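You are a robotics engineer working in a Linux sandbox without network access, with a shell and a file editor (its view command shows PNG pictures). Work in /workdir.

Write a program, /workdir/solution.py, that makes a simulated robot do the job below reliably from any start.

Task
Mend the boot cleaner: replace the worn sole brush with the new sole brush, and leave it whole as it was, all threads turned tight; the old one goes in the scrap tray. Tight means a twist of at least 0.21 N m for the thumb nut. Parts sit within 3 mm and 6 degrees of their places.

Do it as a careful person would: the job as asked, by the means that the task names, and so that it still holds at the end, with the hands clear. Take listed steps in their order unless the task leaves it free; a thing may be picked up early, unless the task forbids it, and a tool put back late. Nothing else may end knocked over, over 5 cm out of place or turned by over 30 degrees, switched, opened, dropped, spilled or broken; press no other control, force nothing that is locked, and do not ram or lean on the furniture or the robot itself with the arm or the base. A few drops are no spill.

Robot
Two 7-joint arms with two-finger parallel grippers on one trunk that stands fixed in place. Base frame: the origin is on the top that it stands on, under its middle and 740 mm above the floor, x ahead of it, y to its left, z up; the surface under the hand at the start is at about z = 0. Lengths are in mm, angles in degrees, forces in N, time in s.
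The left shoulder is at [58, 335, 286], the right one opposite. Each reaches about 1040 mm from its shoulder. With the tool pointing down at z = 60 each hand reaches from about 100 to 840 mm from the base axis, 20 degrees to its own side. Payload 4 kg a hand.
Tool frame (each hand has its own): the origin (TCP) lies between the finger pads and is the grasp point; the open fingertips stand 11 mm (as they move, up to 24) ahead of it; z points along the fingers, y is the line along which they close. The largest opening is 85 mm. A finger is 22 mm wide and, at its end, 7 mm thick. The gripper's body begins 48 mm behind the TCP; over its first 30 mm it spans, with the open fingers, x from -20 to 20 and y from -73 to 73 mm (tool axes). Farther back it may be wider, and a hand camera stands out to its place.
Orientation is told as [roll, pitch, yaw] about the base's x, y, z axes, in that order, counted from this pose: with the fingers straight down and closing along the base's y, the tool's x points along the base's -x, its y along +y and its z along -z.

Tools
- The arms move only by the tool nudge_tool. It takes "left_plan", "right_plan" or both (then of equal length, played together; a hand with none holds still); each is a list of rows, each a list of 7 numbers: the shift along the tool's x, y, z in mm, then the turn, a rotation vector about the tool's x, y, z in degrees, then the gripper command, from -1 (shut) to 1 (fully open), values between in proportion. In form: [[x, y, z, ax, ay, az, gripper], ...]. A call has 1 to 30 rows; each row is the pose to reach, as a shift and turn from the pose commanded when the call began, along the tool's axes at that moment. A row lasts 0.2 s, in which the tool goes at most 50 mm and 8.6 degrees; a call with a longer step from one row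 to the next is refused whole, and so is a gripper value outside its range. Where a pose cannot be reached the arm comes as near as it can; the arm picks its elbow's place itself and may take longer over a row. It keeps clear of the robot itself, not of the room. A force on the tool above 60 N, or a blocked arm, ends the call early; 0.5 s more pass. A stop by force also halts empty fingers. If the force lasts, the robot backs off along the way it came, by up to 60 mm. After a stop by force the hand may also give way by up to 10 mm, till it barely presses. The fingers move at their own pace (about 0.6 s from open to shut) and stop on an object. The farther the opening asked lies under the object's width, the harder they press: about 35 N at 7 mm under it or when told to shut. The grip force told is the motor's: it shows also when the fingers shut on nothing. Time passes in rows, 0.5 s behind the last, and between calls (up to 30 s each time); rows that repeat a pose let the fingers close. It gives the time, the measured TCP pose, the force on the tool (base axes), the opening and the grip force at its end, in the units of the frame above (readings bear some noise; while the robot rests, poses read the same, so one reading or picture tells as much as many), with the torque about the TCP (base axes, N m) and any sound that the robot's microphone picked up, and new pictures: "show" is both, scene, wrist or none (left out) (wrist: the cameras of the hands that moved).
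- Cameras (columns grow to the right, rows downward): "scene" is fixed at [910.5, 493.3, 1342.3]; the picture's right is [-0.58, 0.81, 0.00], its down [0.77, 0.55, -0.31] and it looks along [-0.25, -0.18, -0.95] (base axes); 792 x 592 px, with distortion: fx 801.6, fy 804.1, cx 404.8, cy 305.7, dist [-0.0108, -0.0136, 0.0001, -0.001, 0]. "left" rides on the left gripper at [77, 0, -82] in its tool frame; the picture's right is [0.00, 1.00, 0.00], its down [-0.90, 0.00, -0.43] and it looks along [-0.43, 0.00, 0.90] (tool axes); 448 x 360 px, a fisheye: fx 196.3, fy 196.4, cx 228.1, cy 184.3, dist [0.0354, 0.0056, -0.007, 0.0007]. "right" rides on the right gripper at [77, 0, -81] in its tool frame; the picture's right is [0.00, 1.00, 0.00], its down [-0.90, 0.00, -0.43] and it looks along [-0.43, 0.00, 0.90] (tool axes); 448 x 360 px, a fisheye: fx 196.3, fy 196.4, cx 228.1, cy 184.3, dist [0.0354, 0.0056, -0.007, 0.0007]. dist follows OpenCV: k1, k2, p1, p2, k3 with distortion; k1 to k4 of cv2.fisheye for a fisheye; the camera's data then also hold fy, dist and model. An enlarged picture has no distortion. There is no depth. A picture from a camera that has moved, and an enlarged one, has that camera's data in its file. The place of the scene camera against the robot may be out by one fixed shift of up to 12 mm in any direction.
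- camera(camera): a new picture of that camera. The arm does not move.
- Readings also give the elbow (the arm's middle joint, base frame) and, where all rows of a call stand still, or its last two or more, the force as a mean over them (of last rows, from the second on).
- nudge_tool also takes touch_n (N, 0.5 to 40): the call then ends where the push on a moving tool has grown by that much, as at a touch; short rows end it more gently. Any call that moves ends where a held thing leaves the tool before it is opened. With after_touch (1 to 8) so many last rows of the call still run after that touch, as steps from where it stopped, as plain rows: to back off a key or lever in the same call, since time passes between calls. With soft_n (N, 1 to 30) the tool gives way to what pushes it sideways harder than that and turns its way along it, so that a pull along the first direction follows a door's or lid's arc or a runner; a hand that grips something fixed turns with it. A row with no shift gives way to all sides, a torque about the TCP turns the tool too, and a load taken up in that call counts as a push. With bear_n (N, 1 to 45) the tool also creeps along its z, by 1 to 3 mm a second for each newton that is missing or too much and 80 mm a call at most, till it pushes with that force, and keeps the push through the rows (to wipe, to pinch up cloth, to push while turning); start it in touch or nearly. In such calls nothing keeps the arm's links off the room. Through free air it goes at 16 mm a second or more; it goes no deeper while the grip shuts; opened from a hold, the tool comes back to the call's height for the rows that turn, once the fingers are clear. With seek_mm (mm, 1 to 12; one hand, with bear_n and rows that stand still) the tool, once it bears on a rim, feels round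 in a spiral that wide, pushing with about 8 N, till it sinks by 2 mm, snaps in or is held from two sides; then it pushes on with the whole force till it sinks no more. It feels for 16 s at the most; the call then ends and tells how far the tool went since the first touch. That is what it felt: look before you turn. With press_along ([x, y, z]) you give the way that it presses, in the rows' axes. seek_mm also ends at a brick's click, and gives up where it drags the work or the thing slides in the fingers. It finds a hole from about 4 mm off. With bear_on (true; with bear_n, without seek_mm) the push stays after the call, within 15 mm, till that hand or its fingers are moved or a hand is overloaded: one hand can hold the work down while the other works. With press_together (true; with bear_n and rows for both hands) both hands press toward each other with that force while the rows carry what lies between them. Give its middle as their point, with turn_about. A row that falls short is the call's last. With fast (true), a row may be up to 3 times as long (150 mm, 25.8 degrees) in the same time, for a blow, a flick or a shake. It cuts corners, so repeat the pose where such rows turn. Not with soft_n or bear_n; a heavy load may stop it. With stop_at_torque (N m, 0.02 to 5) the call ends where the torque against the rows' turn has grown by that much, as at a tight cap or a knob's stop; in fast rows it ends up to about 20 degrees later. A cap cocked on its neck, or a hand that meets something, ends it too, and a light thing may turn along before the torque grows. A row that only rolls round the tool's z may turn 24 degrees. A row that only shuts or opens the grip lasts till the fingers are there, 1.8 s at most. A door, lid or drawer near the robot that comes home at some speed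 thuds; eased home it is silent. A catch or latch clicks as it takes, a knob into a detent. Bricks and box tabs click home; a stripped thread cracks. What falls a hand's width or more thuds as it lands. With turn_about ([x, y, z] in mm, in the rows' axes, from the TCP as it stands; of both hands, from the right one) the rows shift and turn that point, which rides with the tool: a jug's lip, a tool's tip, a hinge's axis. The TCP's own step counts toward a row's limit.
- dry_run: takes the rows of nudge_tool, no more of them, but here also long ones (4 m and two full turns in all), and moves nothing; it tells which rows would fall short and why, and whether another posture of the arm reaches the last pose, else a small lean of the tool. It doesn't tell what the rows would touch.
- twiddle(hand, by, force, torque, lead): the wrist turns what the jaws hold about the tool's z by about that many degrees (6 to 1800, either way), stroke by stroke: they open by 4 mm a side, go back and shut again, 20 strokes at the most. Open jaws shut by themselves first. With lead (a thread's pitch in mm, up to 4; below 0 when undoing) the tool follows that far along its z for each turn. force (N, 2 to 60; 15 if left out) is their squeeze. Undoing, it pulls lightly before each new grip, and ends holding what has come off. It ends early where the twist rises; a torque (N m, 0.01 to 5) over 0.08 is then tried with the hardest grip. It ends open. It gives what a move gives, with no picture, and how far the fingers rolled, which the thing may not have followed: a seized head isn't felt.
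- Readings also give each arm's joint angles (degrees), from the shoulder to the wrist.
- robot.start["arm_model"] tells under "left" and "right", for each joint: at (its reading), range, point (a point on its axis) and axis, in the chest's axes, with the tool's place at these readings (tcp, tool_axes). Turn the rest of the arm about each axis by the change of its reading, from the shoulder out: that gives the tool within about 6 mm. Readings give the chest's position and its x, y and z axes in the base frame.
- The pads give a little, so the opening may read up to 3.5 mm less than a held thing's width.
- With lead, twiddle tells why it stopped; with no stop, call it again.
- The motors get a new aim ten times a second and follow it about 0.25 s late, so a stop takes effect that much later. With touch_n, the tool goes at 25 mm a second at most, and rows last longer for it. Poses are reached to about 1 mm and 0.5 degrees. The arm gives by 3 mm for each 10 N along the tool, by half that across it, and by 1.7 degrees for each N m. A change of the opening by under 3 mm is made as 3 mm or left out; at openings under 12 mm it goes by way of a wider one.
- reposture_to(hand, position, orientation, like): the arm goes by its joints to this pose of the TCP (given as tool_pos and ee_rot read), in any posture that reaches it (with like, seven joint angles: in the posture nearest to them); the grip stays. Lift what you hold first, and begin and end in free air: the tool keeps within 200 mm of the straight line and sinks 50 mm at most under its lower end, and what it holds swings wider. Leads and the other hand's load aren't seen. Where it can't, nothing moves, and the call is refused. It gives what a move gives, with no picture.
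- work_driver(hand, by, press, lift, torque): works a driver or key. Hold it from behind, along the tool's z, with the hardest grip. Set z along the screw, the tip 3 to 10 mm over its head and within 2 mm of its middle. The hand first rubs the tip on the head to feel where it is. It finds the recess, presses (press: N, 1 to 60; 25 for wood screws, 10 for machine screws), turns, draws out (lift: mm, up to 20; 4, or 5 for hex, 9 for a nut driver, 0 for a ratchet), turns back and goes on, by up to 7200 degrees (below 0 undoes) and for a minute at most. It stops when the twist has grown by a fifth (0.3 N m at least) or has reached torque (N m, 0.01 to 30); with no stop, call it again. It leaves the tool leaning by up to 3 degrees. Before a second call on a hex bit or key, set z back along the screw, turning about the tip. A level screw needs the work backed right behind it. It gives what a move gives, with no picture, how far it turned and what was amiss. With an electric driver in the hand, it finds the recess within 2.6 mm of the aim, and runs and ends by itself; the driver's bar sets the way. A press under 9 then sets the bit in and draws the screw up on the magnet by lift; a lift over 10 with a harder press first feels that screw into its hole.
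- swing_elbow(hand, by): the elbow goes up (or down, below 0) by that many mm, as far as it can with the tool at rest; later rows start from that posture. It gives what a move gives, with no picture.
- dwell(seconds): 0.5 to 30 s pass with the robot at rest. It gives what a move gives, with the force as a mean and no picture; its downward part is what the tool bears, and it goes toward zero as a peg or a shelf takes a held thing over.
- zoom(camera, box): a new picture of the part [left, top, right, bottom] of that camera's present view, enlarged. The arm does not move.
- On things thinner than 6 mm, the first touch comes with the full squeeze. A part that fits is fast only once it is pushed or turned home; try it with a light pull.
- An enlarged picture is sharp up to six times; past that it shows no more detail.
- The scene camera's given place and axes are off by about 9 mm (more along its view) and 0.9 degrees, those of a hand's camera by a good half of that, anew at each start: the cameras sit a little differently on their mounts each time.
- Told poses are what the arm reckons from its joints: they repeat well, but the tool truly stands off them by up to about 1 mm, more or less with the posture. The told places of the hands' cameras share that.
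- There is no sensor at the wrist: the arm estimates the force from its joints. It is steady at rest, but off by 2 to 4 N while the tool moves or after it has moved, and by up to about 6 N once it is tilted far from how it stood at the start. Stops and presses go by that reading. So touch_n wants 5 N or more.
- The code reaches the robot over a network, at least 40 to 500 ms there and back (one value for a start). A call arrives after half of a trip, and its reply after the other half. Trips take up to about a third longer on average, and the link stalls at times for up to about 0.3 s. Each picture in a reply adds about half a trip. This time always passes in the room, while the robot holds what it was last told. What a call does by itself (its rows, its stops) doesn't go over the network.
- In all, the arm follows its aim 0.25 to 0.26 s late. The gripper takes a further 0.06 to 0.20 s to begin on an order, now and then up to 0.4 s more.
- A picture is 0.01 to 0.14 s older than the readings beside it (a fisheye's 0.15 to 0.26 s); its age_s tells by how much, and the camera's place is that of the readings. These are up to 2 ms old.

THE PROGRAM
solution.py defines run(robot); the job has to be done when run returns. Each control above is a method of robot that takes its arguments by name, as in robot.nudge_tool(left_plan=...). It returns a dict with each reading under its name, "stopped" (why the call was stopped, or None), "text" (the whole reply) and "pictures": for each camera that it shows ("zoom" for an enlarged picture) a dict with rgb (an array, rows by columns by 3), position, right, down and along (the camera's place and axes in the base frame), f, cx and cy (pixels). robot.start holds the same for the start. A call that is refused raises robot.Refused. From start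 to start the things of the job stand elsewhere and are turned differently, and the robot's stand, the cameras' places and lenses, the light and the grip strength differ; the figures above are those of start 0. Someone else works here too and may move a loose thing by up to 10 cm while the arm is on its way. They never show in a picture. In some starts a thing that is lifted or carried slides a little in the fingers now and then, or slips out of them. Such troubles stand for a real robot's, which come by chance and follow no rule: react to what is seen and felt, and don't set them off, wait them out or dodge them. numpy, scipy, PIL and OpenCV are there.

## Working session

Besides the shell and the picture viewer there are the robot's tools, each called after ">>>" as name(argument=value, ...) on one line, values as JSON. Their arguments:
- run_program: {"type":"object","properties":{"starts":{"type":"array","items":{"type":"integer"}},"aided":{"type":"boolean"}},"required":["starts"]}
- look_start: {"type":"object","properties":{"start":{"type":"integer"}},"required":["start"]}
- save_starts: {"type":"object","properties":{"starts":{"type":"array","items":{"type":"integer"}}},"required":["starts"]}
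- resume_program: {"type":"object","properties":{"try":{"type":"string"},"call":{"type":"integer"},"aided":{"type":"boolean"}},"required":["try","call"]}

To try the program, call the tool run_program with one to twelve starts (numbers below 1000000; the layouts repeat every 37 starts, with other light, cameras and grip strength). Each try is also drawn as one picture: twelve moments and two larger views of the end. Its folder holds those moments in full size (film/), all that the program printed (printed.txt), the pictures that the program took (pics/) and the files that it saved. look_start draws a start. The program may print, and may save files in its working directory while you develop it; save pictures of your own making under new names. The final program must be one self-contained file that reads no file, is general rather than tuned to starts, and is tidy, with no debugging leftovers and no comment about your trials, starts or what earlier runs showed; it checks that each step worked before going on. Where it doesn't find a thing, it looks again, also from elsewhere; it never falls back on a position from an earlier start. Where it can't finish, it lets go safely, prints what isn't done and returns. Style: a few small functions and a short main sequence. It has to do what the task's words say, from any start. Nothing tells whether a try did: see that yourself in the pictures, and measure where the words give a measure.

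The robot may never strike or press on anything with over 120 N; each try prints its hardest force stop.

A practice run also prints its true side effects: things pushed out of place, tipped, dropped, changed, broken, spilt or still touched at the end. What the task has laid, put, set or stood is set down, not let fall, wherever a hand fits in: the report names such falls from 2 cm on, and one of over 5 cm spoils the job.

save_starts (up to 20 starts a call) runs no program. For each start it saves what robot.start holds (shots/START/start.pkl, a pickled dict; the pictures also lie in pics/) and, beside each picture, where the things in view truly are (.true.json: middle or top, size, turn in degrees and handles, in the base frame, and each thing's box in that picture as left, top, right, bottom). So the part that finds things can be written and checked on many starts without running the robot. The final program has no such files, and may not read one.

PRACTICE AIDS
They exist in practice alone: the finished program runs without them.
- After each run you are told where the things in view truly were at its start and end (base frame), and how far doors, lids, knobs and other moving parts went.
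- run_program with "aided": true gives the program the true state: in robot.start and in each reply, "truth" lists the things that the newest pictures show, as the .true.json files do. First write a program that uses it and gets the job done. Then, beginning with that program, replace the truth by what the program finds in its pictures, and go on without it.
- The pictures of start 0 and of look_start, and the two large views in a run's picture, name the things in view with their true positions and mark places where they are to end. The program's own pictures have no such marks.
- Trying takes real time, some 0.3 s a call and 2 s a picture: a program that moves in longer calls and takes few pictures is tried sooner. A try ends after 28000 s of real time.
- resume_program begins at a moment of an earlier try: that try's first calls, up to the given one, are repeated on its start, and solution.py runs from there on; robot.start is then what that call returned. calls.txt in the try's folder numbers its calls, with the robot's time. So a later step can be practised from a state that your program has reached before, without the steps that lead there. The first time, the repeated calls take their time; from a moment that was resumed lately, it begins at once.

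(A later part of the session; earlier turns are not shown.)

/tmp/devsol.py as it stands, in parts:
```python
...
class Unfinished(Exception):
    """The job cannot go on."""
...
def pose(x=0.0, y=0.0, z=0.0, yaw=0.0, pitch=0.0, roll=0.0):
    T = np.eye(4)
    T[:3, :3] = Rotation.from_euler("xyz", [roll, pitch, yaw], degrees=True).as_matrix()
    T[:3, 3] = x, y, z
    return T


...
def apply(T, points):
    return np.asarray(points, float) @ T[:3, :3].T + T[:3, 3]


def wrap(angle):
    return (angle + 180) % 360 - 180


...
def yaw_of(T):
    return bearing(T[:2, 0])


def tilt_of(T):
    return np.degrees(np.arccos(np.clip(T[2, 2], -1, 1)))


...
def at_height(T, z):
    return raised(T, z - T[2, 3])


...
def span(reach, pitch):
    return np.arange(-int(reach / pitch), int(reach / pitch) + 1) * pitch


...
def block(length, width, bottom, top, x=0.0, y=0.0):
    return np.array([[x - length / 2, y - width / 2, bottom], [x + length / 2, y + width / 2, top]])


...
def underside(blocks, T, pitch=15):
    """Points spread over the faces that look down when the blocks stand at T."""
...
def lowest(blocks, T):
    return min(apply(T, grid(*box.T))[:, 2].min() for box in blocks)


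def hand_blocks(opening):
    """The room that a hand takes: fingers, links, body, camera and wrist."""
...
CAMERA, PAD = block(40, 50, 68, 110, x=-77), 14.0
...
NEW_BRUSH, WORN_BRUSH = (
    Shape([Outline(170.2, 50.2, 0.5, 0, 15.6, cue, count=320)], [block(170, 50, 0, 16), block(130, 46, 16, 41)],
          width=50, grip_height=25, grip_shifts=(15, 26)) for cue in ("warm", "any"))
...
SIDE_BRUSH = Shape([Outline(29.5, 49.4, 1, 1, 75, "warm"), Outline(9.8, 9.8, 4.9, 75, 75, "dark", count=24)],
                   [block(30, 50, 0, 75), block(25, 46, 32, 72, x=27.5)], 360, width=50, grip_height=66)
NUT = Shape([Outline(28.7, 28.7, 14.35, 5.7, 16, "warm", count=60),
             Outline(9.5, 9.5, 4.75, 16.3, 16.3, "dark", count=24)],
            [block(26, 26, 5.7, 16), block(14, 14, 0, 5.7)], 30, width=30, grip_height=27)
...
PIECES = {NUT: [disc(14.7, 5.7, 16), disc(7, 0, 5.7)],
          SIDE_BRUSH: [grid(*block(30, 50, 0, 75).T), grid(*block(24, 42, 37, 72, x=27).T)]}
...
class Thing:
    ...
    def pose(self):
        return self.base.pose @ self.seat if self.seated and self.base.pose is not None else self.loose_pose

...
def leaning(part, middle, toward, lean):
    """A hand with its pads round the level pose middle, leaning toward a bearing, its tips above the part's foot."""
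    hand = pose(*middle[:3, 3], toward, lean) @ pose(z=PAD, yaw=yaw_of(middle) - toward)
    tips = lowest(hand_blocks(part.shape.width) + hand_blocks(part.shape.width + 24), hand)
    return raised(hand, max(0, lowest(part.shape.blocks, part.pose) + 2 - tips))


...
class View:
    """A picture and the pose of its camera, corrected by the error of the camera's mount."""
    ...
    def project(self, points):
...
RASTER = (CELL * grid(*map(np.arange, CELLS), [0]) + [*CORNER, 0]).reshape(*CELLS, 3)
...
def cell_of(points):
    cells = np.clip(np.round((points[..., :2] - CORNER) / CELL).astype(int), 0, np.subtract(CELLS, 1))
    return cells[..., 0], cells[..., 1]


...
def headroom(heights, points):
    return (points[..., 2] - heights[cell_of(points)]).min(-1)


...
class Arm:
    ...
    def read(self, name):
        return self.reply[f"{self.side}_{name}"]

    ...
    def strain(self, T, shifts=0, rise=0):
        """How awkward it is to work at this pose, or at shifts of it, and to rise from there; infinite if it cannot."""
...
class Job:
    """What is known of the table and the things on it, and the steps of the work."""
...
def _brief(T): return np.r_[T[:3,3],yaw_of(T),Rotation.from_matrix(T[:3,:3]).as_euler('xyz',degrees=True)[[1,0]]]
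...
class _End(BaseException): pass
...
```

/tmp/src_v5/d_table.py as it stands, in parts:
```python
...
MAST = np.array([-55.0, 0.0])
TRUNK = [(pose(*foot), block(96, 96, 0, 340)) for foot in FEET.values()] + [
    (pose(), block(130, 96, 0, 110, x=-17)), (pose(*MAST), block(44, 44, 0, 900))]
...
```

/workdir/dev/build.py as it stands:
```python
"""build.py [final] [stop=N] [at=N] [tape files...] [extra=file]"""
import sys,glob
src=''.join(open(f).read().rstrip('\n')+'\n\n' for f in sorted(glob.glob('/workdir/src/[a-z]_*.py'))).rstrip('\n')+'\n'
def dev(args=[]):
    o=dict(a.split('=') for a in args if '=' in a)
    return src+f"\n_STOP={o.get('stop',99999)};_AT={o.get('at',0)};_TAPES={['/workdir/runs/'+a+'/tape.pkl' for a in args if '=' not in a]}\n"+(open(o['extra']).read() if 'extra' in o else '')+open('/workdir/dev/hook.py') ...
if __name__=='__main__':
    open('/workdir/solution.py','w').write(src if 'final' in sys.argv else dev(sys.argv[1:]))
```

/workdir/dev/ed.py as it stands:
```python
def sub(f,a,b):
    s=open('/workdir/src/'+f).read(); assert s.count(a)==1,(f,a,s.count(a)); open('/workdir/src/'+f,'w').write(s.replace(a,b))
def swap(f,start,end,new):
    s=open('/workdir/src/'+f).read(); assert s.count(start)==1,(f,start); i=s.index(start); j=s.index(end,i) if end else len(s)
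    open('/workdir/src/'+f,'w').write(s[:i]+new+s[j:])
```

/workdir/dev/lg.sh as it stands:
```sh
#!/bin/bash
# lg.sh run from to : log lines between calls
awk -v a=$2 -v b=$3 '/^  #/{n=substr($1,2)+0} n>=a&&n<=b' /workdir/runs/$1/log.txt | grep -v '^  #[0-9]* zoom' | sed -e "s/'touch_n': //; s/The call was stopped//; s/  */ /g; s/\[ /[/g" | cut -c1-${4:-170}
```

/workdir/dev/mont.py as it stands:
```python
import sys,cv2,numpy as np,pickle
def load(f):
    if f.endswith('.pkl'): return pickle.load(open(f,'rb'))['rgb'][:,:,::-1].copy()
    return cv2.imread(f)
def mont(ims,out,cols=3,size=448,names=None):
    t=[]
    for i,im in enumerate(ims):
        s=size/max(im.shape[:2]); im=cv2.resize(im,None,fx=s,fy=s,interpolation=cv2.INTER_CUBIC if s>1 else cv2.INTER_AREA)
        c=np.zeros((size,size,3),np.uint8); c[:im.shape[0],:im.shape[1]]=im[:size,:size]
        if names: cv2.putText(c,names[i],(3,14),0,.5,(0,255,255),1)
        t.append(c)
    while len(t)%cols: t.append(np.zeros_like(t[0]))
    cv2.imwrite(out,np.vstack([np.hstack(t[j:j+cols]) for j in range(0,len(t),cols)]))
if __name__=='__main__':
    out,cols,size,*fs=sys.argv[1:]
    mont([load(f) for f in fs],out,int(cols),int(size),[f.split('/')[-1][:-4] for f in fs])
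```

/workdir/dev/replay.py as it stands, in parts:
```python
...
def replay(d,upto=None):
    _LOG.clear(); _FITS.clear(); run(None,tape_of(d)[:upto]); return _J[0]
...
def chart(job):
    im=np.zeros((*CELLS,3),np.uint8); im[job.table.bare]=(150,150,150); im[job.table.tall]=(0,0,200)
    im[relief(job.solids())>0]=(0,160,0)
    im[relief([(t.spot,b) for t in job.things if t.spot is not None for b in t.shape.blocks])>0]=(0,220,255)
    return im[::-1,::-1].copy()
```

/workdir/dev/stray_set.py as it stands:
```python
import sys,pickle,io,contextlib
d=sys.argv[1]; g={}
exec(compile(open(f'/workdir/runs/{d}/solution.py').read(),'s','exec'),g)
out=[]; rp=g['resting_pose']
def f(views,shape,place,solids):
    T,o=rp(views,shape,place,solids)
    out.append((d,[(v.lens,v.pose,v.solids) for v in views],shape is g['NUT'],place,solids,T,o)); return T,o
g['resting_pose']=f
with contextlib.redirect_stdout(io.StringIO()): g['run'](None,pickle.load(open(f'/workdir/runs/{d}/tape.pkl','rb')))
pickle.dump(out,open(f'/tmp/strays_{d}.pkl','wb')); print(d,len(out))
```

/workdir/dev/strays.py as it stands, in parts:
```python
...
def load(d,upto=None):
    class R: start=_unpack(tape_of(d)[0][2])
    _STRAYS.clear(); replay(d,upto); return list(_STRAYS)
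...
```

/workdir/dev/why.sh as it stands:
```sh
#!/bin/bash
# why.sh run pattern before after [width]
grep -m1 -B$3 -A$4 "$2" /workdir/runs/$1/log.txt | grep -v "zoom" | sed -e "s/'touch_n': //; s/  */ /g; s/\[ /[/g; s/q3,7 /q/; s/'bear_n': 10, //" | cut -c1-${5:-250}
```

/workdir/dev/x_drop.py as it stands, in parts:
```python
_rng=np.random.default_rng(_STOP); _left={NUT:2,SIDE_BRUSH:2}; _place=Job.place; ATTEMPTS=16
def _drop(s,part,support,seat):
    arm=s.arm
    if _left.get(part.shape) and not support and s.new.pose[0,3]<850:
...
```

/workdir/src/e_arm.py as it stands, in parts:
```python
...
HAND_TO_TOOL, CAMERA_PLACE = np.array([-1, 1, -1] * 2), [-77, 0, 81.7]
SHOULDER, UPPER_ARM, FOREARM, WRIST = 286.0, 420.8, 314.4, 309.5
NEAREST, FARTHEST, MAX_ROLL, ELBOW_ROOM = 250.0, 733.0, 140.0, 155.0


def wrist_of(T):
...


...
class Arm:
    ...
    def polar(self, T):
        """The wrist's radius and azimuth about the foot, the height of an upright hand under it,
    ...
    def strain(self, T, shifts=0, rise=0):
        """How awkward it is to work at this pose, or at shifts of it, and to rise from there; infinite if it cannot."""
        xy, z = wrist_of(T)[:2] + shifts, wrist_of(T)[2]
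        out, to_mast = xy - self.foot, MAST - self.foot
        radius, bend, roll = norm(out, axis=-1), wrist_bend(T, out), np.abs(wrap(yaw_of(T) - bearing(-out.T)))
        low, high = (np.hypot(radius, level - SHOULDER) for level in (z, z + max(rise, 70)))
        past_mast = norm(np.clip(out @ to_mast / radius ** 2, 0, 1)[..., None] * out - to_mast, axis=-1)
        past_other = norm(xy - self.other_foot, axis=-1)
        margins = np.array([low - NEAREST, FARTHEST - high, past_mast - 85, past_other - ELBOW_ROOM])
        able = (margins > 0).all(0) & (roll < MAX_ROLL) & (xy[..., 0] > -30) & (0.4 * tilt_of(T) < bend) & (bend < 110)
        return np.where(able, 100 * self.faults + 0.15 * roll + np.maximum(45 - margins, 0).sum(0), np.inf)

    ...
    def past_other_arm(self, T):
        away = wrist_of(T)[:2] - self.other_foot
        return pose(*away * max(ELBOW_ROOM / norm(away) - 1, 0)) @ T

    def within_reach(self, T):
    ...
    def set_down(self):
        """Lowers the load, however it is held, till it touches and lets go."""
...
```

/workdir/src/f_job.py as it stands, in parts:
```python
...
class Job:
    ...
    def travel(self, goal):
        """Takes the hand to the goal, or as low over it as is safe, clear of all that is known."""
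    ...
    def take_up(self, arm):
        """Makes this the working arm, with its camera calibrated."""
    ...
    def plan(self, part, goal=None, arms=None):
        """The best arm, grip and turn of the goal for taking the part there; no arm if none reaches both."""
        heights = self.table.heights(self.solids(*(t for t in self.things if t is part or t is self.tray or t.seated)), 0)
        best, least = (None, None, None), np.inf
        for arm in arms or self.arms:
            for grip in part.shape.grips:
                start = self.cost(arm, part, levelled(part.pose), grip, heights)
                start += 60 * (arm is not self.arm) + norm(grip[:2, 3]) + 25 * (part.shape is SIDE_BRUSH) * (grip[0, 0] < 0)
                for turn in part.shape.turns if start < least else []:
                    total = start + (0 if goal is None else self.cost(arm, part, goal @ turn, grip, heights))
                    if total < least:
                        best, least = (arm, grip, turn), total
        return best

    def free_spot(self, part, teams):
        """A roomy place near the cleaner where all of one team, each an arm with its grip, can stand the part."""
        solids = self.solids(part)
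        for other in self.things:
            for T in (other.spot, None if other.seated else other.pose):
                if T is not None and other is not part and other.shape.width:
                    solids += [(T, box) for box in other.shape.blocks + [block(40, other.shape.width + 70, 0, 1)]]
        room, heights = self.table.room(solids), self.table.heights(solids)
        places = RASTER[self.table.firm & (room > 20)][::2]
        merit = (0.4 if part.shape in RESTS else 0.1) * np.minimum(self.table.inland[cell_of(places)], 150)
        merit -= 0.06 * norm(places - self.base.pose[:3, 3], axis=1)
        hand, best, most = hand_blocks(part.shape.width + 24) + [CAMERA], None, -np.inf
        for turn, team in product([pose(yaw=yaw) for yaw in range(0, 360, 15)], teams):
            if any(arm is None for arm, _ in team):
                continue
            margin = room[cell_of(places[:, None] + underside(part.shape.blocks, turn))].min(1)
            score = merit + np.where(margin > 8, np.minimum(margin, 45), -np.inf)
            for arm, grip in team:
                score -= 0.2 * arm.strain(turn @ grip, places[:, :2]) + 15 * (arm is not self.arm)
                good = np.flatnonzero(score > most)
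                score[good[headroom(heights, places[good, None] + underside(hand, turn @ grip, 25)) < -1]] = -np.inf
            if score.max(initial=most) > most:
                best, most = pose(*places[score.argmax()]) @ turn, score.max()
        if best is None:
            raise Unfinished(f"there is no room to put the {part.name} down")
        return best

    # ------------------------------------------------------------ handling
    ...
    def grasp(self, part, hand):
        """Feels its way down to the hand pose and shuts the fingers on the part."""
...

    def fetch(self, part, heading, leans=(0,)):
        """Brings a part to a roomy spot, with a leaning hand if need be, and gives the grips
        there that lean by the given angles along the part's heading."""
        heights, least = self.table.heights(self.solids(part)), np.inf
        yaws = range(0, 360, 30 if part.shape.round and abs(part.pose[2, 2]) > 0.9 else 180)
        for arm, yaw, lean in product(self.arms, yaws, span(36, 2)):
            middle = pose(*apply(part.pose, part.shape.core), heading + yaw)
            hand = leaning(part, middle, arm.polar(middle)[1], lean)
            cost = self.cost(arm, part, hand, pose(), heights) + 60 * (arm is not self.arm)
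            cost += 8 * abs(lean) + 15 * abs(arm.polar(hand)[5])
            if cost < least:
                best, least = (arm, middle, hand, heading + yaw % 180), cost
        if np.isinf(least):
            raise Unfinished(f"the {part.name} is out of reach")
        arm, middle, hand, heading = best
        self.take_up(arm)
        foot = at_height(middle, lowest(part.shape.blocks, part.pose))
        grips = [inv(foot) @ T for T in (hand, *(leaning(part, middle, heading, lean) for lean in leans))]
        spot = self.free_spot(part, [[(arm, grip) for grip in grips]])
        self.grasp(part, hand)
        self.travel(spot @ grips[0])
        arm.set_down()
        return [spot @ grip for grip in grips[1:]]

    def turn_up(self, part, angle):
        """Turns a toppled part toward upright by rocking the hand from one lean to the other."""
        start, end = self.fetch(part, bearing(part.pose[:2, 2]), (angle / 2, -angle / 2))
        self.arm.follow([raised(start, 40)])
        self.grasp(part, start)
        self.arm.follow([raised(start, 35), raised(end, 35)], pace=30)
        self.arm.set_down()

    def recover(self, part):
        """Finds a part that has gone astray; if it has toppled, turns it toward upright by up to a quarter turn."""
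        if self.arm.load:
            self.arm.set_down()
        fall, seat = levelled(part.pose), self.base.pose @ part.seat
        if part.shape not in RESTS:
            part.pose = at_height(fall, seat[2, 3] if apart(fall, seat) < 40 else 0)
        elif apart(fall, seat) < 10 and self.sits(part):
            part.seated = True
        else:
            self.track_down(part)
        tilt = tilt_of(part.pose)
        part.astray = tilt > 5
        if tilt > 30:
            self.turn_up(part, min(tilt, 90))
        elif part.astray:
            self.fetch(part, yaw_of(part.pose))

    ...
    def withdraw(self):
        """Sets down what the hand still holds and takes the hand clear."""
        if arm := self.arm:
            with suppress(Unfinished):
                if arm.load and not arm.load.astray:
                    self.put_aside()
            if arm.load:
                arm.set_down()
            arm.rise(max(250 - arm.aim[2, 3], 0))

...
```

```bash
cd /workdir; rm -f /tmp/strays_028*; python3 dev/stray_set.py 028_start2; dev/lg.sh 028_start2 75 78 150; cat > /tmp/c.py <<'E'
exec(open('/workdir/dev/replay.py').read()); print=_print
items=pickle.load(open('/tmp/strays_028_start2.pkl','rb')); ims,names=[],[]
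for i in (0,9,14,16):
    d,vs,isnut,place,solids,T,o=items[i]; shape=NUT if isnut else SIDE_BRUSH
    for lens,P,s in vs:
        v=View(lens); v.pose=P; im=v.lens['rgb'][:,:,::-1].copy()
        for b in PIECES[shape]: cv2.polylines(im,[cv2.convexHull(np.int32(v.project(apply(T,b))))],True,(255,0,255),2)
        ims.append(im); names.append(f'{i} t{tilt_of(T):.0f} {o:.2f}')
mont(ims,'/tmp/m.png',6,240,names)
E
python3 /tmp/c.py
```

```text
028_start2 21
 rest [397.7 87.3 8.3] tilt 179 yaw 149 xz -0.0 overlap 0.95 | true [([374.0, 126.0, 69.0], 27, -162.0)]
turn_up thumb nut
fetch thumb nut
 #76 l 12 t257.9 p[397.8 88.8 113.7] r[-0.1 0.1 -150.9] F[-0.8 -1. 1. ] Tz0.23 o54.3/0.0 q3,7 2,-63 
 #77 l 2 {6.0} t262.3 p[398.9 88.5 34.3] r[0.3 0.1 -150.9] F[-2.1 -0.9 -1. ] Tz0.15 o54.3/0.4 q3,7 2,-62 ['STOP2 touch']
>> the fingers met something on their way to the thumb nut; trying again
 #78 l 1 t263.5 p[399. 88.2 35.4] r[0. 0.1 -150.9] F[-0.8 -4.2 1.3] Tz0.08 o48.3/1.2 q3,7 2,-62 
```

View /tmp/m.png

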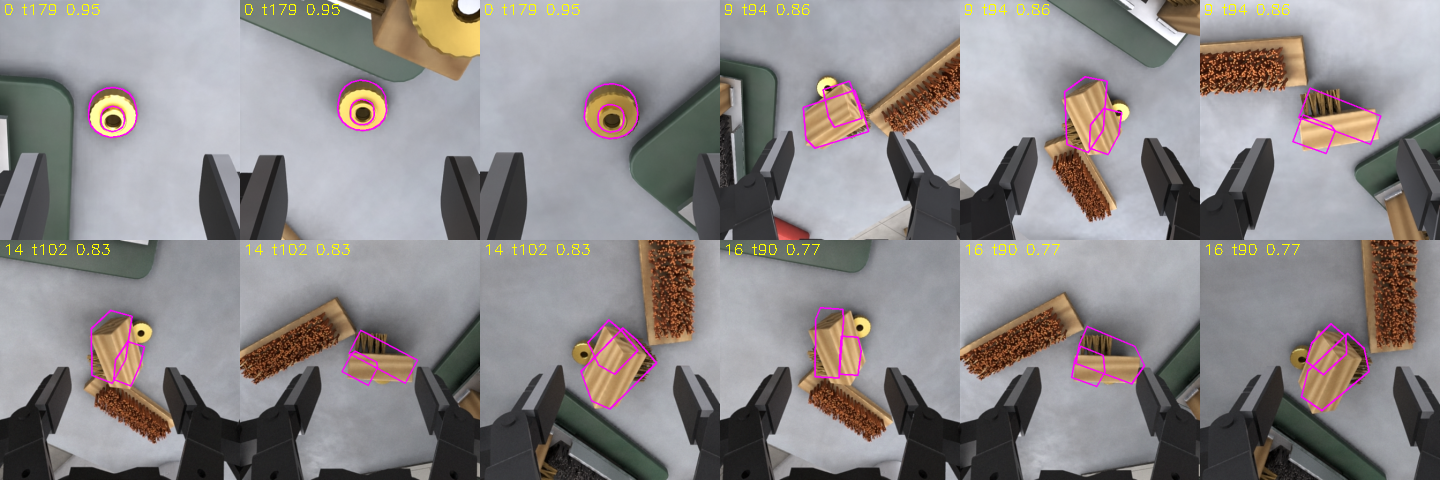

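```bash
cd /workdir; cat > /tmp/c.py <<'E'
import sys
sys.path.insert(0,'/workdir/dev'); import build
_d=build.dev; build.dev=lambda a=[]:_d(['stop=2002','extra=dev/x_drop.py'])
exec(open('/workdir/dev/replay.py').read())
print=_print
fs=Job.free_spot; ims=[]
def f(s,part,teams):
    try: return fs(s,part,teams)
    except Unfinished:
        print('no room',part.name,_brief(part.pose),teams[0][0][0].side,[_brief(g) for a,g in teams[0]])
        heights=s.table.heights(s.solids(part)); im=chart(s)[::-1,::-1].copy()
        places=RASTER[s.table.firm&s.table.bare]; hand=hand_blocks(part.shape.width+24)+[CAMERA]
        for arm in s.arms:
          anyreach=anyboth=np.zeros(len(places),bool)
          for yaw in range(0,360,15):
            ok=np.ones(len(places),bool); cl=ok.copy()
            for _,g in teams[0]:
                ok&=np.isfinite(arm.strain(pose(yaw=yaw)@g,places[:,:2])); cl&=headroom(heights,places[:,None]+underside(hand,pose(yaw=yaw)@g,25))>-1
            anyreach=anyreach|ok; anyboth=anyboth|(ok&cl)
          m=im.copy(); m[cell_of(places[anyreach])]//=2; m[cell_of(places[anyboth])]=(255,0,0); ims.append(m[::-1,::-1][60:-30,50:-50].copy()); print(arm.side,anyreach.sum(),anyboth.sum())
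        raise _End()
Job.free_spot=f
for d in ('028_start13','028_start7'): replay(d)
mont(ims,'/tmp/m.png',4,360,['']*len(ims))
E
python3 /tmp/c.py 2>&1 | grep -v '^>>' | cut -c1-220 | grep -v "trying again"
```

```text
no room thumb nut [205.6 278.3  16.3  70.    1.  180. ] left [array([ -4.3,  -0. ,  28.3,  -0. , -18. ,   0.1]), array([ -9.9,   0. ,  26.7,   0. , -45. ,   0. ]), array([ 9.9,  0. , 26.7,  0. , 45. , -0. ])]
left 1882 0
right 1974 9
```

View /tmp/m.png

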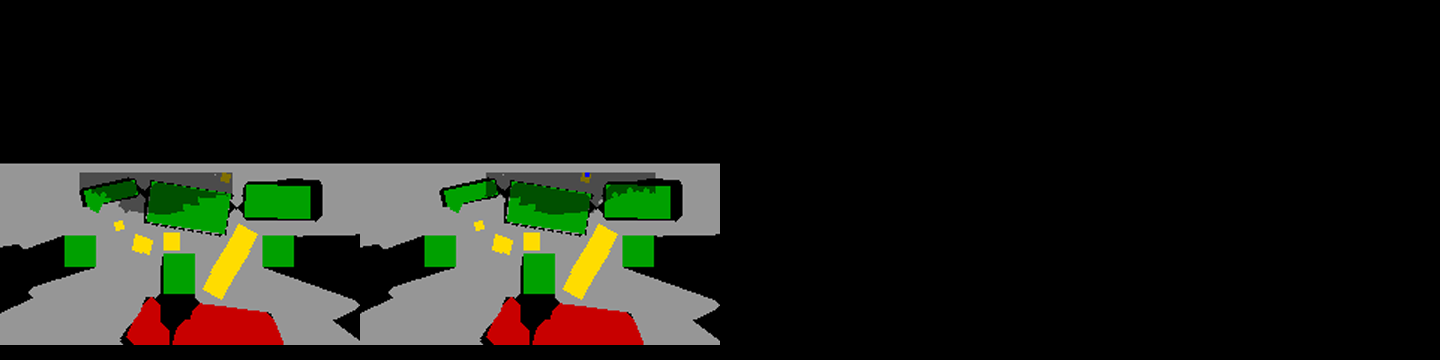

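```bash
cd /workdir; python3 - <<'E'
exec(open('dev/ed.py').read())
sub('e_arm.py','''NEAREST, FARTHEST, MAX_ROLL, ELBOW_ROOM = 250.0, 733.0, 140.0, 155.0
''','''NEAREST, FARTHEST, MAX_ROLL = 250.0, 733.0, 140.0
BERTHS = [([0, 0, 0], 125.0), ([0, 0, WRIST], 155.0), (CAMERA_PLACE, 115.0)]  # from the other arm's foot
''')
sub('e_arm.py','''        past_other = norm(xy - self.other_foot, axis=-1)
        margins = np.array([low - NEAREST, FARTHEST - high, past_mast - 85, past_other - ELBOW_ROOM])
''','''        past_other = [norm(apply(T, point)[:2] + shifts - self.other_foot, axis=-1) - room for point, room in BERTHS]
        margins = np.array([low - NEAREST, FARTHEST - high, past_mast - 85, np.min(past_other, axis=0)])
''')
sub('e_arm.py','''        away = wrist_of(T)[:2] - self.other_foot
        return pose(*away * max(ELBOW_ROOM / norm(away) - 1, 0)) @ T
''','''        for point, room in BERTHS:
            away = apply(T, point)[:2] - self.other_foot
            T = pose(*away * max(room / norm(away) - 1, 0)) @ T
        return T
''')
swap('f_job.py','    def fetch(self','    def turn_up(','''    def reach_round(self, arm, part, heading):
        """The handiest way for the arm to grip the part across its heading, leaning if need be:
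        its cost, the level pose between the pads and the hand's pose."""
        heights, ways = self.table.heights(self.solids(part), 0), []
        yaws = range(0, 360, 30 if part.shape.round and abs(part.pose[2, 2]) > 0.9 else 180)
        for yaw, lean in product(yaws, span(36, 2)):
            middle = pose(*apply(part.pose, part.shape.core), heading + yaw)
            hand = leaning(part, middle, arm.polar(middle)[1], lean)
            cost = self.cost(arm, part, hand, pose(), heights) + 8 * abs(lean) + 15 * abs(arm.polar(hand)[5])
            ways.append((cost, middle, hand))
        return min(ways, key=lambda way: way[0])

    def fetch(self, part, heading, leans=(0,)):
        """Brings a part to a roomy spot and gives the grips there that lean by the given angles along its heading."""
        ways = {arm: self.reach_round(arm, part, heading) for arm in self.arms}
        for arm, (cost, middle, hand) in sorted(ways.items(), key=lambda way: way[1][0]):
            toward = min(yaw_of(middle), yaw_of(middle) + 180, key=lambda yaw: abs(wrap(yaw - heading)))
            foot = at_height(middle, lowest(part.shape.blocks, part.pose))
            grips = [inv(foot) @ T for T in (hand, *(leaning(part, middle, toward, lean) for lean in leans))]
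            if np.isfinite(cost) and (spot := self.roomiest(part, [[(arm, grip) for grip in grips]])) is not None:
                self.take_up(arm)
                self.grasp(part, hand)
                self.travel(spot @ grips[0])
                arm.set_down()
                return [spot @ grip for grip in grips[1:]]
        raise Unfinished(f"the {part.name} cannot be handled where it lies")

''')
sub('f_job.py','''    def free_spot(self, part, teams):
        """A roomy place near the cleaner where all of one team, each an arm with its grip, can stand the part."""
''','''    def roomiest(self, part, teams):
        """The best place near the cleaner where all of one team, each an arm with its grip, can stand the part."""
''')
sub('f_job.py','''        if best is None:
            raise Unfinished(f"there is no room to put the {part.name} down")
        return best
''','''        return best

    def free_spot(self, part, teams):
        if (spot := self.roomiest(part, teams)) is None:
            raise Unfinished(f"there is no room to put the {part.name} down")
        return spot
''')
sub('f_job.py','self.turn_up(part, min(tilt, 90))','self.turn_up(part, min(tilt, 80))')
sub('f_job.py','''            if arm.load:
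                arm.set_down()
            arm.rise''','''            if arm.load:
                arm.set_down()
            arm.rise''')
E
python3 dev/plans.py; python3 dev/build.py
```

```text
0 llllllr worn l new - tray l | 1 rlrlll- worn l new - tray l | 2 llllrrr worn l new r tray l
3 rlllrrr worn l new r tray l | 4 rrrlrrr worn l new r tray l | 5 rlllrrr worn l new r tray l
6 llrlllr worn l new r tray l | 7 llrlllr worn l new r tray l | 8 llrlllr worn - new l tray r
9 rrrlrrr worn l new r tray l | 10 rlrlrrl worn r new l tray r | 11 llrlllr worn l new r tray l
12 llrlllr worn l new r tray l | 13 llrlrrr worn l new r tray l | 14 rlrrll- worn r new - tray r
15 lrrlllr worn l new r tray l | 16 rlllrrr worn l new r tray l | 17 rrrrlll worn r new l tray r
18 llrlrrr worn l new r tray l | 19 rlrlrrr worn l new r tray l | 20 rlllllr worn l new r tray l
21 rlrlllr worn l new r tray l | 22 llrlllr worn l new r tray l | 23 llllrrr worn l new r tray l
24 llllrrr worn l new r tray l | 25 rlllrrr worn l new r tray l | 26 rlllrrr worn l new r tray l
```

```bash
cd /workdir; cat > /tmp/c.py <<'E'
exec(open('/workdir/dev/replay.py').read())
import json
print=_print
class R: pass
for i in (1,9,4,13,18,19):
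    t=json.load(open(glob.glob(f'/workdir/shots/{i}/pics/*scene*.true.json')[0])); t=t if isinstance(t,list) else t.get('things') or list(t.values())[0]
    d={x['name']:x for x in t}; f=lambda x:pose(*(x.get('centre') or x.get('top'))[:2],0,x['yaw'])
    r=R(); r.start=pickle.load(open(f'/workdir/shots/{i}/start.pkl','rb')); j=Job(r); T=f(d['new sole brush']); print(i,_brief(T)[[0,1,3]],end=' ')
    a=j.arms[1]
    for g in NEW_BRUSH.grips: H=T@g; print([int(norm(apply(H,p)[:2]-a.other_foot)) for p,_ in BERTHS[1:]],int(a.polar(H)[0]),int(a.polar(H)[3]),end=' | ')
    print()
E
python3 /tmp/c.py; for d in runs/01[6-8]_*; do echo -n "$(basename $d):$(grep -c 'meet the other' $d/log.txt) "; done
```

```text
1 [216. 288. -20.] [176, 99] 636 85 | [146, 223] 639 -97 | [187, 110] 635 86 | [135, 212] 640 -98 | 
9 [ 326.  284. -134.] [261, 309] 655 -21 | [278, 240] 683 159 | [256, 301] 644 -21 | [285, 244] 693 160 | 
4 [242. 315.  64.] [188, 170] 684 169 | [177, 213] 655 -10 | [193, 170] 695 170 | [174, 206] 644 -10 | 
13 [253. 225. 102.] [210, 264] 600 -149 | [229, 185] 574 31 | [203, 255] 609 -150 | [237, 190] 565 32 | 
18 [249. 213. 176.] [209, 278] 571 -76 | [235, 169] 579 106 | [199, 268] 568 -77 | [245, 178] 582 107 | 
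19 [259. 220. 147.] [212, 289] 588 -104 | [242, 165] 581 78 | [201, 278] 591 -105 | [253, 176] 579 79 | 
016_start1:0 016_start37:0 016_start8:8 016_start9:0 017_start10:0 017_start17:0 017_start59:0 017_start7:0 017_start8:8 017_start9:0 018_start13:0 018_start16:0 018_start4:0 018_start7:0 018_start8:0 018_start9:0 
```

```bash
cd /workdir; python3 - <<'E'
exec(open('dev/ed.py').read())
sub('e_arm.py','(CAMERA_PLACE, 115.0)','(CAMERA_PLACE, 105.0)')
sub('d_table.py','block(96, 96, 0, 340)','block(86, 86, 0, 340)')
E
python3 dev/plans.py | head -2; python3 dev/build.py; cp -r src /tmp/src_v6
```

```text
0 llllllr worn l new - tray l | 1 rlrlllr worn l new r tray l | 2 llllrrr worn l new r tray l
3 rlllrrr worn l new r tray l | 4 rrrlrrr worn l new r tray l | 5 rlllrrr worn l new r tray l
```

>>> run_program(starts=[1,3,5,8,11,19,20,26], aided=true)

```text
start 1: the program ran to its end; ended at 1117 s after 398 calls; force stops 0; side effects: none; picture: runs/029_start1/film.png
truly, at the start (base frame, mm): boot cleaner base middle [209.0, -38.0, 62.0], turned 95.0 degrees; keeper frame middle [209.0, -38.0, 42.0], turned 95.0 degrees; new sole brush middle [216.0, 288.0, 20.0], turned -20.0 degrees; side brush middle [217.0, -125.0, 71.0], turned 95.0 degrees; side brush middle [201.0, 50.0, 71.0], turned -85.0 degrees; thumb nut middle [218.0, -137.0, 117.0], turned 95.0 degrees; thumb nut middle [200.0, 62.0, 117.0], turned 95.0 degrees; worn sole brush middle [209.0, -38.0, 34.0], turned 95.0 degrees; scrap top [275.0, -380.0, 4.0], turned 90.0 degrees; scrap tray middle [275.0, -380.0, 15.0], turned 90.0 degrees
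truly, at the end (base frame, mm): boot cleaner base middle [209.0, -37.0, 62.0], turned 95.0 degrees; keeper frame middle [209.0, -37.0, 42.0], turned 95.0 degrees; new sole brush middle [209.0, -38.0, 34.0], turned -85.0 degrees; side brush middle [216.0, -125.0, 71.0], turned 97.0 degrees; side brush middle [201.0, 50.0, 71.0], turned -85.0 degrees; thumb nut middle [217.0, -137.0, 117.0], turned 74.0 degrees; thumb nut middle [200.0, 62.0, 117.0], turned 80.0 degrees; worn sole brush middle [275.0, -380.0, 24.0], turned 90.0 degrees; scrap top [275.0, -380.0, 4.0], turned 90.0 degrees; scrap tray middle [275.0, -380.0, 15.0], turned 90.0 degrees; leaflet middle [-181.0, -12.0, 133.0], turned 87.0 degrees
>> the new sole brush is not held as planned; trying again
>> The boot cleaner is mended.
calls 398 time 1117.0 cpu 28

start 3: the program ran to its end; ended at 1117 s after 382 calls; force stops 0; side effects: none; picture: runs/029_start3/film.png
truly, at the start (base frame, mm): boot cleaner base middle [481.0, 171.0, 62.0], turned -135.0 degrees; keeper frame middle [481.0, 171.0, 42.0], turned -135.0 degrees; new sole brush middle [236.0, 179.0, 20.0], turned 113.0 degrees; side brush middle [543.0, 234.0, 71.0], turned -135.0 degrees; side brush middle [419.0, 109.0, 71.0], turned 45.0 degrees; thumb nut middle [551.0, 243.0, 117.0], turned -135.0 degrees; thumb nut middle [411.0, 100.0, 117.0], turned -135.0 degrees; worn sole brush middle [481.0, 171.0, 34.0], turned -135.0 degrees; scrap top [780.0, 275.0, 4.0], turned 180.0 degrees; leaflet middle [413.0, -180.0, 133.0], turned 163.0 degrees
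truly, at the end (base frame, mm): boot cleaner base middle [481.0, 171.0, 62.0], turned -135.0 degrees; keeper frame middle [481.0, 171.0, 42.0], turned -135.0 degrees; new sole brush middle [481.0, 172.0, 34.0], turned 45.0 degrees; side brush middle [544.0, 234.0, 71.0], turned -134.0 degrees; side brush middle [420.0, 109.0, 71.0], turned 45.0 degrees; thumb nut middle [551.0, 243.0, 117.0], turned -155.0 degrees; thumb nut middle [411.0, 100.0, 117.0], turned -158.0 degrees; worn sole brush middle [780.0, 274.0, 24.0], turned -180.0 degrees; scrap top [780.0, 275.0, 4.0], turned 180.0 degrees; scrap tray middle [780.0, 275.0, 15.0], turned 180.0 degrees
>> The boot cleaner is mended.
calls 382 time 1117.1 cpu 30

start 5: the program ran to its end; ended at 1009 s after 366 calls; force stops 0; side effects: none; picture: runs/029_start5/film.png
truly, at the start (base frame, mm): boot cleaner base middle [447.0, 126.0, 62.0], turned -152.0 degrees; keeper frame middle [447.0, 126.0, 42.0], turned -152.0 degrees; new sole brush middle [210.0, 260.0, 20.0], turned 123.0 degrees; side brush middle [525.0, 167.0, 71.0], turned -152.0 degrees; side brush middle [369.0, 85.0, 71.0], turned 28.0 degrees; thumb nut middle [536.0, 172.0, 117.0], turned -152.0 degrees; thumb nut middle [359.0, 79.0, 117.0], turned -152.0 degrees; worn sole brush middle [447.0, 126.0, 34.0], turned -152.0 degrees; scrap top [780.0, 275.0, 4.0], turned 180.0 degrees; leaflet middle [440.0, -264.0, 133.0], turned 167.0 degrees
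truly, at the end (base frame, mm): boot cleaner base middle [447.0, 126.0, 62.0], turned -152.0 degrees; keeper frame middle [447.0, 126.0, 42.0], turned -152.0 degrees; new sole brush middle [447.0, 125.0, 34.0], turned 28.0 degrees; side brush middle [525.0, 166.0, 71.0], turned -152.0 degrees; side brush middle [369.0, 85.0, 71.0], turned 27.0 degrees; thumb nut middle [536.0, 172.0, 117.0], turned -176.0 degrees; thumb nut middle [359.0, 79.0, 117.0], turned 162.0 degrees; worn sole brush middle [780.0, 273.0, 24.0], turned -180.0 degrees; scrap top [780.0, 275.0, 4.0], turned 180.0 degrees; scrap tray middle [780.0, 275.0, 15.0], turned 180.0 degrees
>> The boot cleaner is mended.
calls 366 time 1009.4 cpu 31

start 8: the program ran to its end; ended at 1279 s after 431 calls; force stops 0; side effects: none; picture: runs/029_start8/film.png
truly, at the start (base frame, mm): boot cleaner base middle [232.0, -233.0, 62.0], turned 93.0 degrees; keeper frame middle [232.0, -233.0, 42.0], turned 93.0 degrees; new sole brush middle [242.0, 28.0, 20.0], turned 60.0 degrees; side brush middle [236.0, -321.0, 71.0], turned 93.0 degrees; side brush middle [228.0, -144.0, 71.0], turned -87.0 degrees; thumb nut middle [236.0, -332.0, 117.0], turned 93.0 degrees; thumb nut middle [228.0, -133.0, 117.0], turned 93.0 degrees; worn sole brush middle [232.0, -233.0, 34.0], turned 93.0 degrees; scrap top [225.0, -530.0, 4.0], turned 90.0 degrees; scrap tray middle [225.0, -530.0, 15.0], turned 90.0 degrees
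truly, at the end (base frame, mm): boot cleaner base middle [232.0, -232.0, 62.0], turned 93.0 degrees; keeper frame middle [231.0, -233.0, 42.0], turned 93.0 degrees; new sole brush middle [231.0, -233.0, 34.0], turned 93.0 degrees; side brush middle [235.0, -321.0, 71.0], turned 93.0 degrees; side brush middle [227.0, -144.0, 71.0], turned -89.0 degrees; thumb nut middle [236.0, -332.0, 117.0], turned 70.0 degrees; thumb nut middle [227.0, -133.0, 117.0], turned 69.0 degrees; worn sole brush middle [226.0, -530.0, 24.0], turned 90.0 degrees; scrap top [225.0, -530.0, 4.0], turned 90.0 degrees; scrap tray middle [225.0, -530.0, 15.0], turned 90.0 degrees
>> The boot cleaner is mended.
calls 431 time 1279.2 cpu 28

start 11: the program ran to its end; ended at 999 s after 356 calls; force stops 0; side effects: none; picture: runs/029_start11/film.png
truly, at the start (base frame, mm): boot cleaner base middle [493.0, 246.0, 62.0], turned -174.0 degrees; keeper frame middle [493.0, 246.0, 42.0], turned -174.0 degrees; new sole brush middle [163.0, 114.0, 20.0], turned -111.0 degrees; side brush middle [581.0, 255.0, 71.0], turned -174.0 degrees; side brush middle [405.0, 237.0, 71.0], turned 6.0 degrees; thumb nut middle [593.0, 257.0, 117.0], turned -174.0 degrees; thumb nut middle [394.0, 236.0, 117.0], turned -174.0 degrees; worn sole brush middle [493.0, 246.0, 34.0], turned -174.0 degrees; scrap top [780.0, 275.0, 4.0], turned 180.0 degrees; leaflet middle [463.0, -218.0, 133.0], turned -169.0 degrees
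truly, at the end (base frame, mm): boot cleaner base middle [493.0, 246.0, 62.0], turned -174.0 degrees; keeper frame middle [493.0, 246.0, 42.0], turned -174.0 degrees; new sole brush middle [493.0, 247.0, 34.0], turned -174.0 degrees; side brush middle [582.0, 256.0, 71.0], turned -174.0 degrees; side brush middle [406.0, 238.0, 71.0], turned 6.0 degrees; thumb nut middle [592.0, 257.0, 117.0], turned 167.0 degrees; thumb nut middle [394.0, 236.0, 117.0], turned 164.0 degrees; worn sole brush middle [780.0, 276.0, 24.0], turned -180.0 degrees; scrap top [780.0, 275.0, 4.0], turned 180.0 degrees; scrap tray middle [780.0, 275.0, 15.0], turned 180.0 degrees
>> The boot cleaner is mended.
calls 356 time 999.4 cpu 28

start 19: the program ran to its end; ended at 1063 s after 386 calls; force stops 0; side effects: none; picture: runs/029_start19/film.png
truly, at the start (base frame, mm): boot cleaner base middle [246.0, 10.0, 62.0], turned 27.0 degrees; keeper frame middle [246.0, 10.0, 42.0], turned 27.0 degrees; new sole brush middle [259.0, 220.0, 20.0], turned 147.0 degrees; side brush middle [168.0, -31.0, 71.0], turned 27.0 degrees; side brush middle [324.0, 50.0, 71.0], turned -153.0 degrees; thumb nut middle [157.0, -36.0, 117.0], turned 27.0 degrees; thumb nut middle [335.0, 55.0, 117.0], turned 27.0 degrees; worn sole brush middle [246.0, 10.0, 34.0], turned 27.0 degrees; scrap top [325.0, -330.0, 4.0], turned 90.0 degrees; scrap tray middle [325.0, -330.0, 15.0], turned 90.0 degrees
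truly, at the end (base frame, mm): boot cleaner base middle [246.0, 10.0, 62.0], turned 27.0 degrees; keeper frame middle [246.0, 10.0, 42.0], turned -153.0 degrees; new sole brush middle [246.0, 10.0, 34.0], turned 27.0 degrees; side brush middle [168.0, -31.0, 71.0], turned 26.0 degrees; side brush middle [325.0, 50.0, 71.0], turned -153.0 degrees; thumb nut middle [157.0, -36.0, 117.0], turned 5.0 degrees; thumb nut middle [335.0, 56.0, 117.0], turned 6.0 degrees; worn sole brush middle [326.0, -329.0, 24.0], turned -90.0 degrees; scrap top [325.0, -330.0, 4.0], turned 90.0 degrees
>> The boot cleaner is mended.
calls 386 time 1062.6 cpu 28

start 20: the program ran to its end; ended at 996 s after 351 calls; force stops 0; side effects: none; picture: runs/029_start20/film.png
truly, at the start (base frame, mm): boot cleaner base middle [501.0, 224.0, 62.0], turned -133.0 degrees; keeper frame middle [501.0, 224.0, 42.0], turned -133.0 degrees; new sole brush middle [238.0, 126.0, 20.0], turned -109.0 degrees; side brush middle [561.0, 289.0, 71.0], turned -133.0 degrees; side brush middle [441.0, 159.0, 71.0], turned 47.0 degrees; thumb nut middle [569.0, 297.0, 117.0], turned -133.0 degrees; thumb nut middle [433.0, 151.0, 117.0], turned -133.0 degrees; worn sole brush middle [501.0, 224.0, 34.0], turned -133.0 degrees; scrap top [780.0, 275.0, 4.0], turned 180.0 degrees; leaflet middle [361.0, -233.0, 133.0], turned -160.0 degrees
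truly, at the end (base frame, mm): boot cleaner base middle [501.0, 224.0, 62.0], turned -133.0 degrees; keeper frame middle [501.0, 224.0, 42.0], turned -133.0 degrees; new sole brush middle [500.0, 224.0, 34.0], turned -133.0 degrees; side brush middle [561.0, 288.0, 71.0], turned -133.0 degrees; side brush middle [441.0, 159.0, 71.0], turned 47.0 degrees; thumb nut middle [569.0, 297.0, 117.0], turned -154.0 degrees; thumb nut middle [433.0, 151.0, 117.0], turned -152.0 degrees; worn sole brush middle [779.0, 275.0, 24.0], turned 180.0 degrees; scrap top [780.0, 275.0, 4.0], turned 180.0 degrees; scrap tray middle [780.0, 275.0, 15.0], turned 180.0 degrees
>> The boot cleaner is mended.
calls 351 time 995.9 cpu 29

start 26: the program ran to its end; ended at 1078 s after 373 calls; force stops 0; side effects: none; picture: runs/029_start26/film.png
truly, at the start (base frame, mm): boot cleaner base middle [450.0, 193.0, 62.0], turned -133.0 degrees; keeper frame middle [450.0, 193.0, 42.0], turned -133.0 degrees; new sole brush middle [188.0, 165.0, 20.0], turned 122.0 degrees; side brush middle [510.0, 257.0, 71.0], turned -133.0 degrees; side brush middle [389.0, 129.0, 71.0], turned 47.0 degrees; thumb nut middle [518.0, 266.0, 117.0], turned -133.0 degrees; thumb nut middle [381.0, 120.0, 117.0], turned -133.0 degrees; worn sole brush middle [450.0, 193.0, 34.0], turned -133.0 degrees; scrap top [780.0, 275.0, 4.0], turned 180.0 degrees; leaflet middle [503.0, -250.0, 133.0], turned -165.0 degrees; scrap tray middle [780.0, 275.0, 15.0], turned 180.0 degrees
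truly, at the end (base frame, mm): boot cleaner base middle [450.0, 193.0, 62.0], turned -133.0 degrees; keeper frame middle [450.0, 194.0, 42.0], turned -133.0 degrees; new sole brush middle [450.0, 193.0, 34.0], turned 47.0 degrees; side brush middle [510.0, 257.0, 71.0], turned -133.0 degrees; side brush middle [390.0, 129.0, 71.0], turned 48.0 degrees; thumb nut middle [518.0, 266.0, 117.0], turned -141.0 degrees; thumb nut middle [381.0, 120.0, 117.0], turned -154.0 degrees; worn sole brush middle [781.0, 274.0, 24.0], turned 179.0 degrees; scrap top [780.0, 275.0, 4.0], turned 180.0 degrees; scrap tray middle [780.0, 275.0, 15.0], turned 180.0 degrees
>> The boot cleaner is mended.
calls 373 time 1077.8 cpu 30
```

```bash
cd /workdir; dev/why.sh 029_start1 'not held' 12 16 140; python3 dev/events.py runs/029_* | grep -v shifted | cut -c1-140; for d in runs/029_*; do grep -c "out of reach" $d/log.txt; done | tr '\n' ' '
```

```text
locate new sole brush
 #196 r 15 t547.2 p[239.1 281.5 154.5] r[-0.4 0.2 -19. ] F[-2.1 -0.5 0.4] Tz0.13 o74.0/0.2 q0,88 
 fit#197 NEW_BRUSH [217.1 289.4 0. -19.8 0. 0. ] share 0.98
 #198 r 9 t549.9 p[241.3 279.7 71.8] r[-0.2 0.2 -20. ] F[-1.3 -0.3 0.4] Tz0.09 o74.0/0.1 q1,88 
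 #199 r 2 {6.0} t552.4 p[240.9 279.8 24.4] r[-0.2 0.2 -20. ] F[-2.4 1.4 1. ] Tz-0.13 o74.0/0.1 q1,87 
 #200 r 1 t553.6 p[241.2 280.2 25.3] r[-0.1 0.2 -20. ] F[-1.9 1. 1.8] Tz0.05 o50.4/35.4 q1,87 
 fit#201 NEW_BRUSH [217.1 289.4 0. -19.8 0. 0. ] share 0.00
 fit#201 NEW_BRUSH [224.6 286.7 1. -19.8 0. 0. ] share 0.00
 fit#201 NEW_BRUSH [224.6 286.7 1. -19.8 0. 0. ] share 0.00
 hold change [0. -0. 0. 0. 0. 0.] now [-26. 0. -25. 0. 0. 0.]
>> the new sole brush is not held as planned; trying again
 #202 r 1 t555.0 p[240.9 279.6 24.4] r[-0.1 0.2 -20. ] F[-1.8 0. 0.1] Tz0.1 o68.4/0.1 q1,87 
 #203 r 1 {15} t556.8 p[241.2 280.2 54.7] r[0. 0.2 -20. ] F[-2.2 0.2 -1.4] Tz-0.06 o68.4/0.1 q0,87 
move new sole brush base
locate base
 #204 r 18 t561.0 p[212.7 -63.3 179.6] r[-0.3 -0.3 -84.7] F[-2.1 1.6 0. ] Tz-0.05 o68.4/0.0 q16,40 
 fit#205 BASE [209.9 -36.6 0. -84.5 0. 0. ] share 0.93
pick new sole brush
locate new sole brush
 #206 r 15 t565.1 p[241.8 279.6 153.9] r[-0.2 0.1 -20. ] F[-1.3 0.6 0.9] Tz0.04 o74.4/0.1 q0,87 
 fit#207 NEW_BRUSH [223.6 286.8 0. -18. 0. 0. ] share 0.18
 #208 r 18 t569.6 p[202.3 231.4 270.5] r[-0.2 0. -104.1] F[-1.1 0.1 -0.6] Tz-0.04 o74.4/0.0 q20,8 
 #209 camera {'camera': 'right'}
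 #210 r 18 t574.2 p[318.1 255.4 154.6] r[-0.1 0.2 -19.9] F[-2.2 0.5 0.7] Tz0.16 o74.4/0.0 q1,94 
/029_start1 198 MOVED new sole brush [216. 288.  20.   0.] [295. 265.  20.   0.] t 549.9 
029_start11 206 slide keeper frame [  1.   0. -12.   2.] [  1.   0. -13.   6.] z 106 stopped in row 2 (left hand): it sank and bears again, 
029_start11 208 slide keeper frame [  1.   0. -13.   6.] [  1.  -0. -12.   0.] z 42 stopped in row 2 (left hand): it sank and bears again, o
029_start26 202 slide new sole brush [-17.  -1.  -5.   0.] [-15.  -1.  -3.   0.] z 34 
3 1 5 2 0 4 1 2 
```

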